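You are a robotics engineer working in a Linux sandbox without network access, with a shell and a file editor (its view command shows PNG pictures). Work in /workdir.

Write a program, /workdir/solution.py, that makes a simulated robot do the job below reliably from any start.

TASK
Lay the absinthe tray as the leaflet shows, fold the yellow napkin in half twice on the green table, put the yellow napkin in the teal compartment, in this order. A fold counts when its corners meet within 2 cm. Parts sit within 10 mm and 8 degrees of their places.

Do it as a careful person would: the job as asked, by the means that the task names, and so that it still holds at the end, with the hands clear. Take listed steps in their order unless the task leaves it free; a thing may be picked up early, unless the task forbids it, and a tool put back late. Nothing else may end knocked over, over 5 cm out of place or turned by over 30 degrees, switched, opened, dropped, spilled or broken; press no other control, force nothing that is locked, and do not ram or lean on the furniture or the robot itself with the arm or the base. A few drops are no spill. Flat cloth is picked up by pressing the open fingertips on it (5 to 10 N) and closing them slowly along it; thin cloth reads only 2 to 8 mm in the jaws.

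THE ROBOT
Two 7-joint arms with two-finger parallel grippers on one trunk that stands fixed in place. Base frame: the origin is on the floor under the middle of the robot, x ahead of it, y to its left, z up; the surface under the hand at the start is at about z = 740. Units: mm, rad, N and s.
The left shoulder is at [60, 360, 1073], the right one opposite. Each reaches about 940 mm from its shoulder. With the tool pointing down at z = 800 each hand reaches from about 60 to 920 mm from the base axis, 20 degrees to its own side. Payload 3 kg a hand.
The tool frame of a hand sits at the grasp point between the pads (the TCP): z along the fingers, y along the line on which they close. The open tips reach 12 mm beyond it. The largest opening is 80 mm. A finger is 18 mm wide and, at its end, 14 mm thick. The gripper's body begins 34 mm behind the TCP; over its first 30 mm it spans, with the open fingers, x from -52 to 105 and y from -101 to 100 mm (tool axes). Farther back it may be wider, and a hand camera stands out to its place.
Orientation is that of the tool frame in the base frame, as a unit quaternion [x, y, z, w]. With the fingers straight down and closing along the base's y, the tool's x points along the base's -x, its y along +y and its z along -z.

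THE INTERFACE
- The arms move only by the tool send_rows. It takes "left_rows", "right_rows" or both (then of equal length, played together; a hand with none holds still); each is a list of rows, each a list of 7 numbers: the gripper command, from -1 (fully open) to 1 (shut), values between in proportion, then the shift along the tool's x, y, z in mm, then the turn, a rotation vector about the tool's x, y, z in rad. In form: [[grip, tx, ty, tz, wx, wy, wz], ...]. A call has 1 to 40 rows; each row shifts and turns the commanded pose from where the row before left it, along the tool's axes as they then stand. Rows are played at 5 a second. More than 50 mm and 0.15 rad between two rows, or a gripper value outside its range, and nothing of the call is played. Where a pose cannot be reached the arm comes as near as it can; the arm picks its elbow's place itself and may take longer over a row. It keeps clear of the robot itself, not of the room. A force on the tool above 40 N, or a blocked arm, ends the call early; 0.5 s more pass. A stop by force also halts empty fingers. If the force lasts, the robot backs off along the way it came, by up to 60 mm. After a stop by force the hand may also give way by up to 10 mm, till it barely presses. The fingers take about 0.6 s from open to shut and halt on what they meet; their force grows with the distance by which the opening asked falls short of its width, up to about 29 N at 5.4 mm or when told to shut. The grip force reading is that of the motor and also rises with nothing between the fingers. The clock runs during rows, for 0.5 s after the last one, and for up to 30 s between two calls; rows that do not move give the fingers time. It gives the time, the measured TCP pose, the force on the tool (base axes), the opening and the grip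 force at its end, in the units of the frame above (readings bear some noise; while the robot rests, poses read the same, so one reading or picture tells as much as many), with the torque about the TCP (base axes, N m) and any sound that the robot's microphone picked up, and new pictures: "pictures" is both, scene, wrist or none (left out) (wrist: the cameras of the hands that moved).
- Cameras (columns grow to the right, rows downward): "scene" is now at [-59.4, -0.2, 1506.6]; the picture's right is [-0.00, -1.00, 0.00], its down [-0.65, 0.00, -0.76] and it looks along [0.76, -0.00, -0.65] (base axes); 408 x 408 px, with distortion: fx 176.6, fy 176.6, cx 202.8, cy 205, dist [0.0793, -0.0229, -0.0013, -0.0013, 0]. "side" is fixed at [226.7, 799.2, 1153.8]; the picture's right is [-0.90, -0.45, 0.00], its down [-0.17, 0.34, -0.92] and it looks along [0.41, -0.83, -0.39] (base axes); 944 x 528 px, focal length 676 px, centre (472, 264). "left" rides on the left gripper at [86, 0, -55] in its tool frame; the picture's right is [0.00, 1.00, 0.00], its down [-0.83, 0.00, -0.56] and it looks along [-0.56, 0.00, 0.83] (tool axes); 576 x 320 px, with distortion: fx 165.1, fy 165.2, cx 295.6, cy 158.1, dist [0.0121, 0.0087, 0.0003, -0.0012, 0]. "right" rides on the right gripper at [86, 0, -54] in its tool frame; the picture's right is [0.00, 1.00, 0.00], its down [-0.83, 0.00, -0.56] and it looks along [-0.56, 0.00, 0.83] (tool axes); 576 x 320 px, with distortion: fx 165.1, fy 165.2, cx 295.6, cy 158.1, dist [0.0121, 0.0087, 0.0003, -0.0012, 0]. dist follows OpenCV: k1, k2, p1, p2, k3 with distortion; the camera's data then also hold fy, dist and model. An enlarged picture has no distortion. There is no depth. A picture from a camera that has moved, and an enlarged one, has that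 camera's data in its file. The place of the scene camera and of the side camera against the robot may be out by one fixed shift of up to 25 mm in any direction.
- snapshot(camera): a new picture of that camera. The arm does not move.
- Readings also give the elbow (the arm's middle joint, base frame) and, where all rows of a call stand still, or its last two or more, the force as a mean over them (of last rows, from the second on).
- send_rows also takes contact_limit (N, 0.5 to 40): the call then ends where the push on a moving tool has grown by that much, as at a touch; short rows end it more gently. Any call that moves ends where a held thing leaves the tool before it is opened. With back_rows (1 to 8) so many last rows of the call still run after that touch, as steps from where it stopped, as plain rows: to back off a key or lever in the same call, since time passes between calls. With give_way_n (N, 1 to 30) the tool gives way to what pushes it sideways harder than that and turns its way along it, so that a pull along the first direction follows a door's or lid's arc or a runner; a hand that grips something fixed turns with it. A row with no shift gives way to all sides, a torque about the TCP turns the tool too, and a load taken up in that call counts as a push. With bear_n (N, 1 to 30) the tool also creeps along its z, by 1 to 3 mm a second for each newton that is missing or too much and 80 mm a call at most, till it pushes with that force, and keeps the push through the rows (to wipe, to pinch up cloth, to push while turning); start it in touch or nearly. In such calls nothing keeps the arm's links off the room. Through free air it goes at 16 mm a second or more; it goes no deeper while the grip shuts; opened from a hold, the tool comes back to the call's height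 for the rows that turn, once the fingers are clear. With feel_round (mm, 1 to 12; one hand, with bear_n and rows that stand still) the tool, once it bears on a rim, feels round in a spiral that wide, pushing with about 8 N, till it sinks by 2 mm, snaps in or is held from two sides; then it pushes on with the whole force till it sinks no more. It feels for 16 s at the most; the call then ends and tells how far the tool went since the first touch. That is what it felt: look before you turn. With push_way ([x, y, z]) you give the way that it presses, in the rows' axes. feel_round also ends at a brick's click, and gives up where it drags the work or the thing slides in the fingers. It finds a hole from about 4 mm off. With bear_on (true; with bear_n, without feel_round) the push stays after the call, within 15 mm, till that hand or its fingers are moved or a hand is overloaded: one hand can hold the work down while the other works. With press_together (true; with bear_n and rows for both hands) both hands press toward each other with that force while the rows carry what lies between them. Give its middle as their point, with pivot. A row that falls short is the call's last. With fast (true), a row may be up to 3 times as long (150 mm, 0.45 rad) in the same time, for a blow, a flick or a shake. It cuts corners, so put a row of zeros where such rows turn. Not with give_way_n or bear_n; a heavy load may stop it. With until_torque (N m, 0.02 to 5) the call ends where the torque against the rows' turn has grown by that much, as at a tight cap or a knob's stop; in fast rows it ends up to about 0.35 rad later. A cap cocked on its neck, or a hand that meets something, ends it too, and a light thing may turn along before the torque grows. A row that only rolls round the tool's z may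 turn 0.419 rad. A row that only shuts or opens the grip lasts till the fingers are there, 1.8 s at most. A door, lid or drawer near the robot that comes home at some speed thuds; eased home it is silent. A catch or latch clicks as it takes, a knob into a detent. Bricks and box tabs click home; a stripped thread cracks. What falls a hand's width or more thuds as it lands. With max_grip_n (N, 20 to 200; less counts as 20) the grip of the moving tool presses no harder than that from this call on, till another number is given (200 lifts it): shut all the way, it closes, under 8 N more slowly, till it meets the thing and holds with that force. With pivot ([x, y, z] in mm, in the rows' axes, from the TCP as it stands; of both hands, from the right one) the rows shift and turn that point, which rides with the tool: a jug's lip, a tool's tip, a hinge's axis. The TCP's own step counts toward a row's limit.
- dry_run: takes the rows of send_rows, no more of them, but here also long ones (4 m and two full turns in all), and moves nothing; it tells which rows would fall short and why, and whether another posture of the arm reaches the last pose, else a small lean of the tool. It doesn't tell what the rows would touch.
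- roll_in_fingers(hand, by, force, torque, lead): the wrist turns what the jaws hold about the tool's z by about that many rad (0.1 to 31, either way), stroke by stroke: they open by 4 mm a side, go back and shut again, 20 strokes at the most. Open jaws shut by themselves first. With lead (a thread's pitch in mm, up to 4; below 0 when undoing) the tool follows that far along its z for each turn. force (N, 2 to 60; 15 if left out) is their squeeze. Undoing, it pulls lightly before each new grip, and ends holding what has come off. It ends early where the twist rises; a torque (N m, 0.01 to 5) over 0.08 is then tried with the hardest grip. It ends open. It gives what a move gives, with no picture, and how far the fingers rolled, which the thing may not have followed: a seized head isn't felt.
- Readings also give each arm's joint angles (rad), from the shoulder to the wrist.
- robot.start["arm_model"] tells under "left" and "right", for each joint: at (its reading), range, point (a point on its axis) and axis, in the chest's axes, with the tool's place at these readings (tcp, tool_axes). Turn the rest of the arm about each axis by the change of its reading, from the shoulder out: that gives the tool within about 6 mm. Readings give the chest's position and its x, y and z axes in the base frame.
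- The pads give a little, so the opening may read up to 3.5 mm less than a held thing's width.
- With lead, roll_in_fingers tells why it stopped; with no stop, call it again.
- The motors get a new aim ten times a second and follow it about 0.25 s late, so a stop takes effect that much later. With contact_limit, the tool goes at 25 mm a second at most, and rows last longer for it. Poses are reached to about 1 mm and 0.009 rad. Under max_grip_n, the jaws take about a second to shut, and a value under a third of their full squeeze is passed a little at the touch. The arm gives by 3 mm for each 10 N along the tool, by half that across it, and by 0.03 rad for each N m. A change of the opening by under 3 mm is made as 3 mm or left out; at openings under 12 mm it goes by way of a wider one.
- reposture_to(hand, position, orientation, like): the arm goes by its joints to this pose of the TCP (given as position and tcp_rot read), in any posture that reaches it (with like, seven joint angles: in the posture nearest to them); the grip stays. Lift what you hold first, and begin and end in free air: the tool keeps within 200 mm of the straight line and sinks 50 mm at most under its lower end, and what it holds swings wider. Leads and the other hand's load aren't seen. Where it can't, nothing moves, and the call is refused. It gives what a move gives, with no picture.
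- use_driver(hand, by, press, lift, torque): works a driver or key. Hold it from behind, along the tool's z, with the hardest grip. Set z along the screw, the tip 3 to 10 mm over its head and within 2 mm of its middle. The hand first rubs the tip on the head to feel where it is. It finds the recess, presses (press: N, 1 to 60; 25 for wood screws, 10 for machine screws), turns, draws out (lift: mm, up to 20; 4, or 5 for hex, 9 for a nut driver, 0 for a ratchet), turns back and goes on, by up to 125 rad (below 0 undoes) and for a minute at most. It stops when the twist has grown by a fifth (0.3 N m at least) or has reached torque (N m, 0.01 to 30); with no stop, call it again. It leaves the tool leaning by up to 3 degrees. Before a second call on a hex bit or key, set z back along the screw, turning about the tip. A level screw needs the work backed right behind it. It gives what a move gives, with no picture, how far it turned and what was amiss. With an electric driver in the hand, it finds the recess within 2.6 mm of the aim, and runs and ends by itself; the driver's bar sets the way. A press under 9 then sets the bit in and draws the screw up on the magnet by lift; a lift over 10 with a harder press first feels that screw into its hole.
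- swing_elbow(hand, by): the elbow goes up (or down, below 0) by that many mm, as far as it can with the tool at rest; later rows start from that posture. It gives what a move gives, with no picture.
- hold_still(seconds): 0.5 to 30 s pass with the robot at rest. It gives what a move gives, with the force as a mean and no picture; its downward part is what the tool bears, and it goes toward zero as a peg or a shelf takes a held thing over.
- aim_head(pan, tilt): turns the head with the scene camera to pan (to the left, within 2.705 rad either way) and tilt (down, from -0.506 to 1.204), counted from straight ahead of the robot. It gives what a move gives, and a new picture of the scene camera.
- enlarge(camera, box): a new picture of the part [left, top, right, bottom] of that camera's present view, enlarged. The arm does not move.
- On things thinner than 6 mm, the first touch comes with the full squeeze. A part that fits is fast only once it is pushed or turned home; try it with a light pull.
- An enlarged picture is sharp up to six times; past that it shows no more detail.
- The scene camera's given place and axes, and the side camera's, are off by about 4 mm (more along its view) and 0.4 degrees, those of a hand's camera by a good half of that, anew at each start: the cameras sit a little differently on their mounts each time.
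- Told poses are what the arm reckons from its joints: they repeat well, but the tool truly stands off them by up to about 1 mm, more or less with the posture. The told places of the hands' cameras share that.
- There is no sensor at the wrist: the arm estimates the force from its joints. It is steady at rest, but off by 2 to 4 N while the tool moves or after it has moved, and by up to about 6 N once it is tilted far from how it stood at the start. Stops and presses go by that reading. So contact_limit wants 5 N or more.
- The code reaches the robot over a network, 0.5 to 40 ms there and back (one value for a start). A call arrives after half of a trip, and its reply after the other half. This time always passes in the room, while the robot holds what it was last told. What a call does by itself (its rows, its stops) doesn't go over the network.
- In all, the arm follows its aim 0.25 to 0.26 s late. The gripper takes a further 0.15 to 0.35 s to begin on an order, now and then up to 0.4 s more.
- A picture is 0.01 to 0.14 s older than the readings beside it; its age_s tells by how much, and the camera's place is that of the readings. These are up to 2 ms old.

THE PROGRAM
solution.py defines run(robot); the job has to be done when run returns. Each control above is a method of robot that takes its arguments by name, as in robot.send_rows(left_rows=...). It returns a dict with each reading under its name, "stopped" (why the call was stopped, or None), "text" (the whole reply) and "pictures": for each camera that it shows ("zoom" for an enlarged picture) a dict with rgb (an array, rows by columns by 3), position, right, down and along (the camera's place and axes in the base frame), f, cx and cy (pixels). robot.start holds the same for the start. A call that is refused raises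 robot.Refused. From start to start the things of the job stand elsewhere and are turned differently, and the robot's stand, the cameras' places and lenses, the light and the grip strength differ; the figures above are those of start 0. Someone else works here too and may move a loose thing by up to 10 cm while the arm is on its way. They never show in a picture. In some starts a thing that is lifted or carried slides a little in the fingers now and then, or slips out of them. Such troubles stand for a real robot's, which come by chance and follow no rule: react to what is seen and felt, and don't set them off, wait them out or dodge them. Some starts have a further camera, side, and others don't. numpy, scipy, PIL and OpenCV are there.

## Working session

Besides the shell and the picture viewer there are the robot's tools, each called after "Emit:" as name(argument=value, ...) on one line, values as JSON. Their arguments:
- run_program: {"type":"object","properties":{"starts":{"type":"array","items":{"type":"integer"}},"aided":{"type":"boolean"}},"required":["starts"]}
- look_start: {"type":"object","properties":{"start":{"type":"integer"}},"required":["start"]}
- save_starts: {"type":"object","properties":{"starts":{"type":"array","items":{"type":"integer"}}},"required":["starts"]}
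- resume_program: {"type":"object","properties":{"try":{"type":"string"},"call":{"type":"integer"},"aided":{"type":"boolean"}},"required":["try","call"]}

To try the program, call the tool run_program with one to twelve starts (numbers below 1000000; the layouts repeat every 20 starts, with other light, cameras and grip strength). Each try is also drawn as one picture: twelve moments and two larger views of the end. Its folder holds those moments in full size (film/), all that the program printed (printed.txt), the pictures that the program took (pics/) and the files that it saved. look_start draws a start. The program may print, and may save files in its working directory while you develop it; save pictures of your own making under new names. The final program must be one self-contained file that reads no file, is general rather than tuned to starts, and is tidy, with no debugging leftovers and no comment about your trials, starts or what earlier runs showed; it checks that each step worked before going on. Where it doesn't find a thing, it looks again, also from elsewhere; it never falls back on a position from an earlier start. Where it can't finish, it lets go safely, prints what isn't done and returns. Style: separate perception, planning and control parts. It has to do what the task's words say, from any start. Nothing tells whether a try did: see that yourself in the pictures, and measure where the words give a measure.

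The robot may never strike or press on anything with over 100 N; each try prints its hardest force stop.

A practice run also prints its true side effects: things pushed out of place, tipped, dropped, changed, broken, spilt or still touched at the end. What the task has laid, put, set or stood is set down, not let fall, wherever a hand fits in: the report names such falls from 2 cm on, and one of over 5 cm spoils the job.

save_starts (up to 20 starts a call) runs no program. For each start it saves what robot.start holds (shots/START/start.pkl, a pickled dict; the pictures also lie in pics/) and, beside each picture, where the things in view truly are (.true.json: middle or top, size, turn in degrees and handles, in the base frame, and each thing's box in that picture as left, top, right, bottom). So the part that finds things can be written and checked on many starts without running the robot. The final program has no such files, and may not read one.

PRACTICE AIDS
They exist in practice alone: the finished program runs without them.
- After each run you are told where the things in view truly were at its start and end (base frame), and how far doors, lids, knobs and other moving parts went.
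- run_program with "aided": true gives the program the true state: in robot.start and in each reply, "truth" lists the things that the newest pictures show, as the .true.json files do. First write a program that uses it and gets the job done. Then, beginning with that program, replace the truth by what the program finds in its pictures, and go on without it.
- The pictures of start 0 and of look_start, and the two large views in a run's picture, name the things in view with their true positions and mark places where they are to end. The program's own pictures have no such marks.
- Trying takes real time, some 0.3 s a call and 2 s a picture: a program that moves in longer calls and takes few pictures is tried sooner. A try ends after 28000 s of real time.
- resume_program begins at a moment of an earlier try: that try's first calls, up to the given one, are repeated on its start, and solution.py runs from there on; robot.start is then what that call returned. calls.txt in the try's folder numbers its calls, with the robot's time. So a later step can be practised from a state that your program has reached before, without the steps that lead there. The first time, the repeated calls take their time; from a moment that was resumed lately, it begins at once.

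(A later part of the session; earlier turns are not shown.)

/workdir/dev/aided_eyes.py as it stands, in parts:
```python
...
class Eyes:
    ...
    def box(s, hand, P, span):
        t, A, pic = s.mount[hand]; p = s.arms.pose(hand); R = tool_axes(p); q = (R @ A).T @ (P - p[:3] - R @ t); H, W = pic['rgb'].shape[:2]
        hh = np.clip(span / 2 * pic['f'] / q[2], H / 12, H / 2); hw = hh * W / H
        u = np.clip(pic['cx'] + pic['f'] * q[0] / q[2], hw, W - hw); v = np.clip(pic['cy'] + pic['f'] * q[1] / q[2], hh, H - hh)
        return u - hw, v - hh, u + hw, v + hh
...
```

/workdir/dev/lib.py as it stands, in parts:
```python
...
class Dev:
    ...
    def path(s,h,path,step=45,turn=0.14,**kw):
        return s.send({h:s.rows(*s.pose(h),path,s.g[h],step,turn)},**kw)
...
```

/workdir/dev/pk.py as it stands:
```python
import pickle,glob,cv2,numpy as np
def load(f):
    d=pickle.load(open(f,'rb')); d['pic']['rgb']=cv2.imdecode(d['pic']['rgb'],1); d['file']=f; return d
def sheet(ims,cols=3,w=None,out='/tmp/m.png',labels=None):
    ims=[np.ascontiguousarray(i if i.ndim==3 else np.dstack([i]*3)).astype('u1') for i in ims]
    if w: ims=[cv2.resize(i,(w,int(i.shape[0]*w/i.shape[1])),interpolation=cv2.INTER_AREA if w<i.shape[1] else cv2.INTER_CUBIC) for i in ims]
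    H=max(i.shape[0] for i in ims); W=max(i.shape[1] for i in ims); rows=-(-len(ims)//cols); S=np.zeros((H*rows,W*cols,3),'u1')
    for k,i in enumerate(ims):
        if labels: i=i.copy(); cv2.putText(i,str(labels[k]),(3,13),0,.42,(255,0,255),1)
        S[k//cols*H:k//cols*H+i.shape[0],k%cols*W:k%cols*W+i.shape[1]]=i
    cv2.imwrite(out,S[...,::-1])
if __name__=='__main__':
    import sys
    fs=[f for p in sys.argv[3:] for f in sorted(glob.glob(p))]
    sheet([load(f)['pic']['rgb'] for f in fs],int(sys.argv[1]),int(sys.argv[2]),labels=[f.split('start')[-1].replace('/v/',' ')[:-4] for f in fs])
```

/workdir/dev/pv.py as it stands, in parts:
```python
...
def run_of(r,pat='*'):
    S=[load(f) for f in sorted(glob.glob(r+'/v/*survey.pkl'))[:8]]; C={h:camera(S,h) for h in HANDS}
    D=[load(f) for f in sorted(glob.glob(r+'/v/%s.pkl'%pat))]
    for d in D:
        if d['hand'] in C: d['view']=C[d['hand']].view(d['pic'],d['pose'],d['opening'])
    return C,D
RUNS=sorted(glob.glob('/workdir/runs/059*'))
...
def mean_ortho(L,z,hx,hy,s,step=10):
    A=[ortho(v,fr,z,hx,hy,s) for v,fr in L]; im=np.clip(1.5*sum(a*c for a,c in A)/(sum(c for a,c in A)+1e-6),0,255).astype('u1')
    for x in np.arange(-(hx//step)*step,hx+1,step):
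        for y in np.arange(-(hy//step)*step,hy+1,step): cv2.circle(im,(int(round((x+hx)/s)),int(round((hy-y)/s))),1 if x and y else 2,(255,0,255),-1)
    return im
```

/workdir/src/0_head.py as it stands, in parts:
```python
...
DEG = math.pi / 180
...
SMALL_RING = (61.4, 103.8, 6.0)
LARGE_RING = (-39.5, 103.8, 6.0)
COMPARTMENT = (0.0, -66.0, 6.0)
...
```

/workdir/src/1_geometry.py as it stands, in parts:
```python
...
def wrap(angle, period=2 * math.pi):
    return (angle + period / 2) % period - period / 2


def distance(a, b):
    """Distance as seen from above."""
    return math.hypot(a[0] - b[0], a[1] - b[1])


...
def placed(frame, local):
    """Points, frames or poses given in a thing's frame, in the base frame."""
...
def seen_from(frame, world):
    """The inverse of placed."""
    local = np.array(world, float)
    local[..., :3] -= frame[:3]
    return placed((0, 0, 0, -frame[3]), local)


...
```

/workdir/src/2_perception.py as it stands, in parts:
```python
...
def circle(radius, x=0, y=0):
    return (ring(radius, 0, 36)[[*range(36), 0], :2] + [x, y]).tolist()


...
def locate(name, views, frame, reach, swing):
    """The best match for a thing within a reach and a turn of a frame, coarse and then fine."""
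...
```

```bash
cd /workdir && grep -h "held spoon\|held glass.*down\|held carafe.*down" runs/059*/log.txt | sed 's/  */ /g' | awk '{print $2,$3,$4,$6,$8,$10,$12,$14,$16}' | sort -s -k1,1 | cut -c1-110 | awk '$1=="spoon" || NR%2==0'; python3 dev/pk.py 4 480 'runs/059_start243/v/061*' 'runs/059_start257/v/041*' 'runs/059_start257/v/029*' 'runs/059_start257/v/034*' 'runs/059_start242/v/042*' 'runs/059_start247/v/024*' 'runs/059_start241/v/070*' 'runs/059_start241/v/016*'
```

```text
carafe down [0.7,0.7,37.6] 105 1 747.0 27.5 838.6 [-1.0,
carafe down [11.7,-1.1,35.5] 105 0 747.0 27.5 838.4 [0.7,
carafe down [1.2,1.1,38.] -180 1 746.0 27.3 838.0 [-0.3,
carafe down [15.4,-1.,37.5] -88 1 746.0 27.2 840.5 [1.2,
carafe down [0.5,0.3,37.8] 90 0 746.0 27.1 837.8 [-1.2,
carafe down [13.1,0.8,35.] 120 0 746.0 27.5 837.4 [-0.6,
carafe down [0.2,0.3,37.8] 105 0 746.0 27.5 837.8 [-1.3,
carafe down [0.5,0.7,38.5] 60 1 746.0 26.9 838.5 [-0.6,
glass down [0.2,0.3,55.3] 105 0 751.0 70.2 869.3 [-1.1,
glass down [10.2,0.4,54.8] -105 0 751.0 70.8 869.7 [-1.9,
glass down [-0.1,-0.1,54.2] 90 0 740.0 72.7 858.2 [1.4,
glass down [9.5,-0.3,53.7] 120 0 741.0 72.3 858.5 [0.2,
glass down [-0.,-0.3,54.5] -45 0 751.0 69.9 869.5 [0.7,
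spoon hover [-39.6,0.4,6.9] -180 0 780.0 9.0 789.8 [0.3,
spoon down [-39.4,0.4,6.9] -180 0 745.0 9.0 753.9 [0.9,
spoon hover [40.9,0.9,12.7] -0 0 911.0 9.0 925.7 [-0.5,
spoon down [40.9,1.,11.6] 0 1 877.0 9.0 891.7 [-1.1,
spoon hover [38.8,0.2,18.] 0 8 897.0 9.1 928.0 [-1.3,
spoon down [38.7,0.3,10.5] 0 0 877.0 9.1 890.6 [-1.9,
spoon hover [40.2,-0.4,12.1] 0 0 911.0 9.0 925.0 [-0.1,
spoon down [40.6,0.1,11.2] -0 0 877.0 9.0 891.3 [0.1,
spoon hover [40.1,0.2,7.2] -0 0 914.0 9.3 923.2 [-3.0,
spoon down [40.1,0.3,7.6] -0 0 878.0 9.3 887.6 [0.4,
spoon hover [-38.2,-0.7,11.] 180 4 903.0 8.9 921.8 [0.4,
spoon down [-39.,-0.3,7.7] -180 0 878.0 8.9 887.6 [0.4,
spoon hover [38.9,-0.1,7.6] -0 0 912.0 9.2 921.5 [-1.5,
spoon down [39.,0.5,7.6] -0 0 878.0 9.2 887.5 [-1.3,
spoon hover [40.4,0.5,8.6] -0 2 777.0 9.1 789.8 [0.0,
spoon down [40.2,0.5,8.4] -0 2 742.0 9.1 754.6 [-0.7,
spoon hover [36.7,-0.2,24.1] -0 5 899.0 9.0 925.5 [0.1,
spoon down [38.8,-0.3,19.9] -0 0 878.0 9.0 893.0 [1.3,
spoon hover [-40.,-0.9,7.8] 180 0 781.0 9.2 790.9 [0.1,
spoon down [-39.3,-0.2,7.4] -180 0 743.0 9.2 753.6 [-1.7,
spoon hover [19.5,0.3,10.3] -0 4 910.0 8.1 927.6 [0.1,
spoon down [18.4,-0.2,9.2] -0 3 877.0 8.2 893.2 [-0.2,
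spoon hover [-39.3,-0.4,19.4] -180 0 914.0 8.9 928.2 [-0.3,
spoon down [-39.2,-0.3,19.1] -180 0 879.0 8.9 893.1 [-0.7,
spoon hover [-38.9,0.2,13.] 180 0 913.0 9.2 922.1 [1.0,
spoon down [-39.7,0.2,13.] 180 1 878.0 9.2 886.7 [-0.4,
```

View /tmp/m.png

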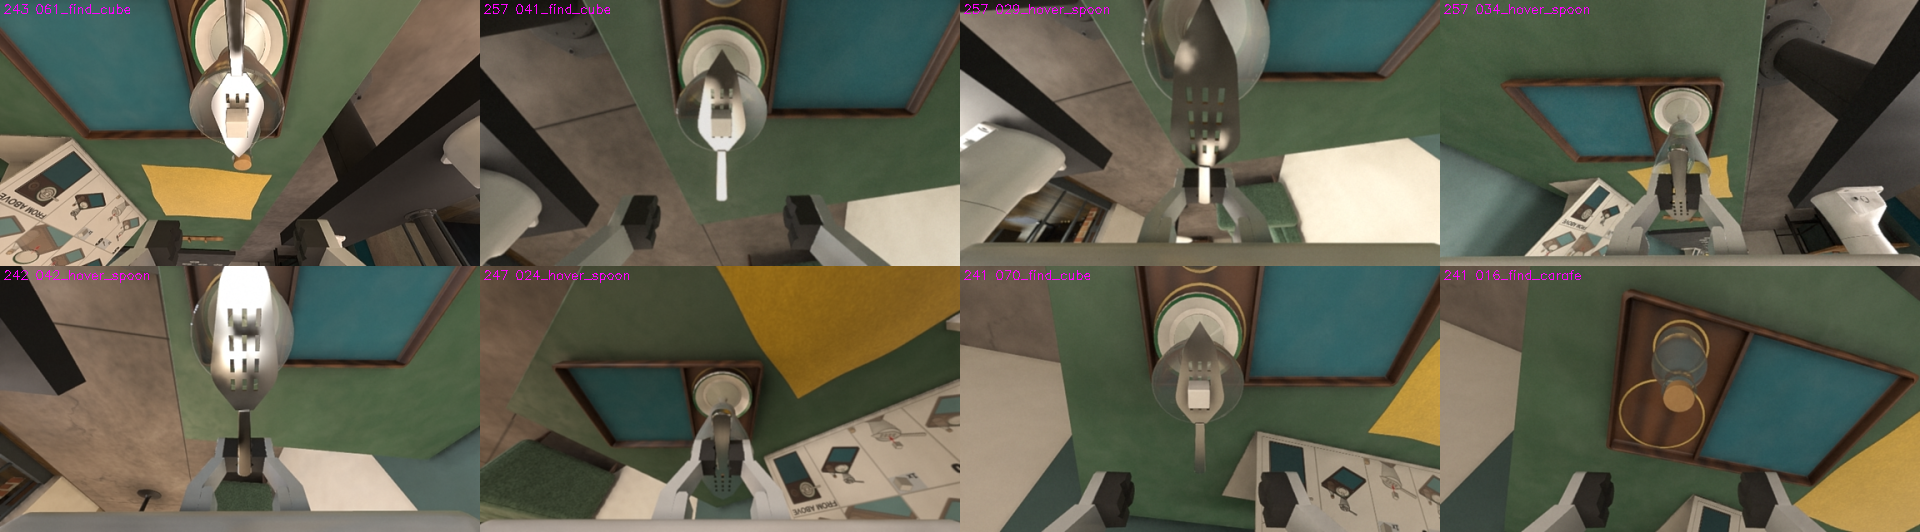

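```bash
cd /workdir && cat > /tmp/t.py <<'E'
import sys; sys.path[:0]=['/workdir/dev']
from pv import *
M0=MODELS['cube']; TR=[]
for r in RUNS:
    C,D=run_of(r,'*find*')
    for d in D:
        T=d['truth']; n=d['name']; v=[d['view']]
        if d['span']!=200: continue
        if n in('carafe','saucer') and T[n][2]>744:
            m=locate('tray',v,T['tray']+[3,-2,0,.01],8,.04); k=locate(n,v,T[n]+[2,2,0,0],14,0); TR.append([*(m.frame-T['tray'])[:2],(m.frame-T['tray'])[3]/DEG,m.fit,*(seen_from(m.frame,k.frame)-seen_from(T['tray'],T[n]))[:2],k.fit])
        if n=='glass' and T[n][2]>744:
            k=locate(n,v,T[n]+[2,2,0,0],14,0); print('glass',(k.frame-T[n])[:2],'%.2f'%k.fit)
        if n in('cube','spoon') and T[n][2]>870:
            s=d['file'][23:32]+' '+n; G=T['cube'] if n=='cube' else placed(T['spoon'],(25,0,2,0))
            for M in (M0,M0[1:],[M0[1]],[M0[1]._replace(weight=2),M0[2]]):
                MODELS['cube']=M; m=locate('cube',v,G+[3,-2,0,.05],13,.8); s+=' | %.2f %4.1f %5.1f'%(m.fit,distance(m.frame,G),wrap(m.frame[3]-G[3],math.pi/2)/DEG)
            if n=='cube': m=locate('spoon',v,T['spoon']+[2,1,0,.02],10,.1); s+=' spoon %.2f %.1f'%(m.fit,distance(m.frame,T['spoon']))
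            print(s)
TR=np.array(TR); print(TR.mean(0),TR.std(0),TR.min(0),TR.max(0),sep='\n')
E
python3 /tmp/t.py | sort -k2,2 -s
```

```text
[4.8  2.8  0.86 0.77 1.2  3.5  0.93]
[-2.34 -2.81 -2.03  0.32 -6.4  -1.99  0.4 ]
[ 1.08 -0.17 -0.27  0.49 -0.78  0.75  0.74]
[1.64 1.5  0.64 0.14 1.62 1.65 0.17]
glass [ 1.39 -0.24] 0.50
glass [ 0.81 -0.83] 0.47
glass [ 0.37 -0.15] 0.43
glass [ 0.41 -0.11] 0.35
glass [-0.04  0.69] 0.38
glass [-0.25 -1.42] 0.46
glass [-0.27 -0.67] 0.41
glass [-0.52  0.63] 0.42
glass [0.9  0.04] 0.49
241/v/070 cube | 0.56  1.4   0.2 | 0.57  1.2   0.6 | 0.74  1.4   0.4 | 0.61  1.3   0.3 spoon 0.60 0.3
242/v/049 cube | 0.45  0.5   0.6 | 0.44  0.6   0.3 | 0.51  0.4   0.3 | 0.45  0.5   0.3 spoon 0.53 0.7
243/v/061 cube | 0.32 11.8  -1.5 | 0.32 15.5  -2.5 | 0.39  1.0  -1.9 | 0.33 12.0  -1.3 spoon 0.36 2.0
245/v/036 cube | 0.67  0.5   0.6 | 0.55  0.6   0.3 | 0.78  0.5   0.7 | 0.61  0.5   0.5 spoon 0.44 0.5
247/v/031 cube | 0.43  0.5  -0.4 | 0.32 16.8   0.0 | 0.37 16.3   4.2 | 0.33 16.7   2.9 spoon 0.59 1.4
250/v/044 cube | 0.51  1.4  -0.7 | 0.56  1.4  -0.7 | 0.58  1.3  -0.6 | 0.56  1.3  -0.5 spoon 0.55 2.3
251/v/052 cube | 0.68  0.3   0.2 | 0.58  0.4   0.1 | 0.75  0.4  -0.1 | 0.64  0.4  -0.0 spoon 0.40 0.7
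257/v/041 cube | 0.23 13.0 -25.8 | 0.40  6.5  -0.1 | 0.50 14.9  -0.7 | 0.37 14.8  -0.8 spoon 0.46 1.2
259/v/052 cube | 0.49  1.7  -1.3 | 0.54  1.8  -1.5 | 0.70  1.6  -0.7 | 0.59  1.7  -1.2 spoon 0.40 0.1
241/v/060 spoon | 0.19 10.0  13.8 | 0.17  9.8  13.9 | 0.18 13.9  18.6 | 0.17  9.8  14.4
242/v/044 spoon | 0.28 10.0 -13.7 | 0.24 10.4 -13.0 | 0.27  9.7 -15.8 | 0.24 10.1 -14.1
243/v/056 spoon | 0.21 24.2  27.3 | 0.23  8.9  14.7 | 0.27  8.8  13.8 | 0.24  8.9  14.8
245/v/031 spoon | 0.29  9.3  16.6 | 0.27 11.0  16.2 | 0.28  9.8  16.6 | 0.27 10.8  16.9
247/v/026 spoon | 0.26 12.3 -43.7 | 0.25 20.0   2.7 | 0.28  4.5 -10.9 | 0.29 20.0   2.7
250/v/039 spoon | 0.25 11.2   9.1 | 0.21 10.3  13.8 | 0.27 10.9   9.9 | 0.22 11.2  10.6
251/v/047 spoon | 0.21 17.4  -9.7 | 0.19 19.0 -12.1 | 0.24 15.6 -26.5 | 0.19 17.8  -6.8
257/v/036 spoon | 0.17  6.8   1.0 | 0.14  8.6 -13.4 | 0.28  8.7 -10.6 | 0.19  8.8 -12.0
259/v/047 spoon | 0.23 23.0  -9.7 | 0.24 22.2  -4.7 | 0.46 23.2  -8.6 | 0.30 23.0  -9.7
```

```bash
cd /workdir && cat > /tmp/t.py <<'E'
import sys; sys.path[:0]=['/workdir/dev']
from pv import *
ims=[]; out={}
M0=MODELS['tray']
def rings(w): return [circle(58.2+s,*LARGE_RING[:2]) for s in(-w,w)]+[circle(30.5+s,*SMALL_RING[:2]) for s in(-w,w)]
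V={'base':M0,'rings':[Layer(6,RINGS)],'r1':[Layer(6,rings(1))],'r1.5':[Layer(6,rings(1.5))],'mix':[M0[0],Layer(6,rings(1.2),None,3),M0[2]._replace(weight=.5)],'mix2':[Layer(6,[box(99,98,0,-66)],'teal',1),Layer(6,rings(1.2),None,2)]}
for r in RUNS:
    C,D=run_of(r,'0[01]*'); T=D[5]['truth']['tray']; P=placed(T,(10,104,0,0))
    sets={'surv':[d['view'] for d in D[:6]],'post':[d['view'] for d in D if d['tag']=='find_carafe' and d['span']==200 and d['truth']['carafe'][2]>744][:1]}
    if len(ims)<3: ims.append(mean_ortho([(v,P) for v in sets['post']],6,120,80,.4))
    for k,vs in sets.items():
      if vs:
        for n,M in V.items():
            MODELS['tray']=M; m=locate('tray',vs,T+[2,-2,0,.01],8,.04); out.setdefault((k,n),[]).append([*(placed(m.frame,(10,104,0))-P[:3])[:2],*(placed(m.frame,COMPARTMENT)-placed(T,COMPARTMENT))[:2],(m.frame-T)[3]/DEG,m.fit])
for k,A in out.items(): A=np.array(A); print(k,A.mean(0),A.std(0),abs(A).max(0)[:5])
sheet(ims,3)
E
python3 /tmp/t.py
```

```text
('surv', 'base') [-0.56  0.2  -0.56  0.73  0.06  0.81] [1.55 1.   1.76 0.89 0.38 0.03] [4.39 2.09 4.39 2.39 0.66]
('surv', 'rings') [ 0.07 -0.23  0.4   0.37  0.33  0.92] [1.37 0.93 1.6  1.63 0.71 0.04] [2.46 1.87 2.49 3.53 1.83]
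('surv', 'r1') [ 0.11 -0.19  0.82 -0.05  0.35  0.92] [1.2  1.04 1.36 2.28 0.71 0.04] [2.54 2.38 2.85 5.47 1.62]
('surv', 'r1.5') [ 0.07 -0.24  0.34 -0.13  0.45  0.92] [1.19 1.08 1.3  1.81 0.49 0.04] [2.46 2.21 2.25 4.46 1.35]
('surv', 'mix') [-0.23 -0.04 -0.16  0.77  0.12  0.85] [1.34 1.   1.61 1.04 0.56 0.03] [3.55 1.95 3.56 3.13 0.94]
('surv', 'mix2') [-0.45 -0.13 -0.37  0.5   0.09  0.77] [1.59 0.97 1.78 1.12 0.53 0.03] [4.33 2.2  4.34 3.27 0.96]
('post', 'base') [ 0.75 -0.04  0.56  0.01 -0.11  0.55] [0.78 0.87 1.   1.72 0.43 0.17] [2.29 1.76 2.11 3.79 0.86]
('post', 'rings') [ 0.44 -0.25  0.09 -0.21  0.1   0.75] [1.08 0.93 1.77 2.66 0.82 0.14] [2.96 1.92 3.15 5.7  1.75]
('post', 'r1') [ 0.35 -0.33 -0.21  0.03  0.01  0.74] [0.98 0.89 1.87 2.5  0.84 0.14] [2.56 2.16 3.3  4.92 1.44]
('post', 'r1.5') [ 0.33 -0.23 -0.13  0.17 -0.03  0.74] [0.9  0.82 1.5  1.75 0.59 0.15] [2.47 1.88 2.67 3.76 1.23]
('post', 'mix') [ 0.43 -0.18  0.17  0.27 -0.21  0.63] [0.86 0.83 1.09 1.66 0.51 0.14] [2.41 1.64 1.9  3.4  1.12]
('post', 'mix2') [ 0.62 -0.23  0.29  0.25 -0.19  0.56] [1.   0.95 1.47 2.   0.6  0.15] [2.52 1.82 2.26 3.91 1.29]
```

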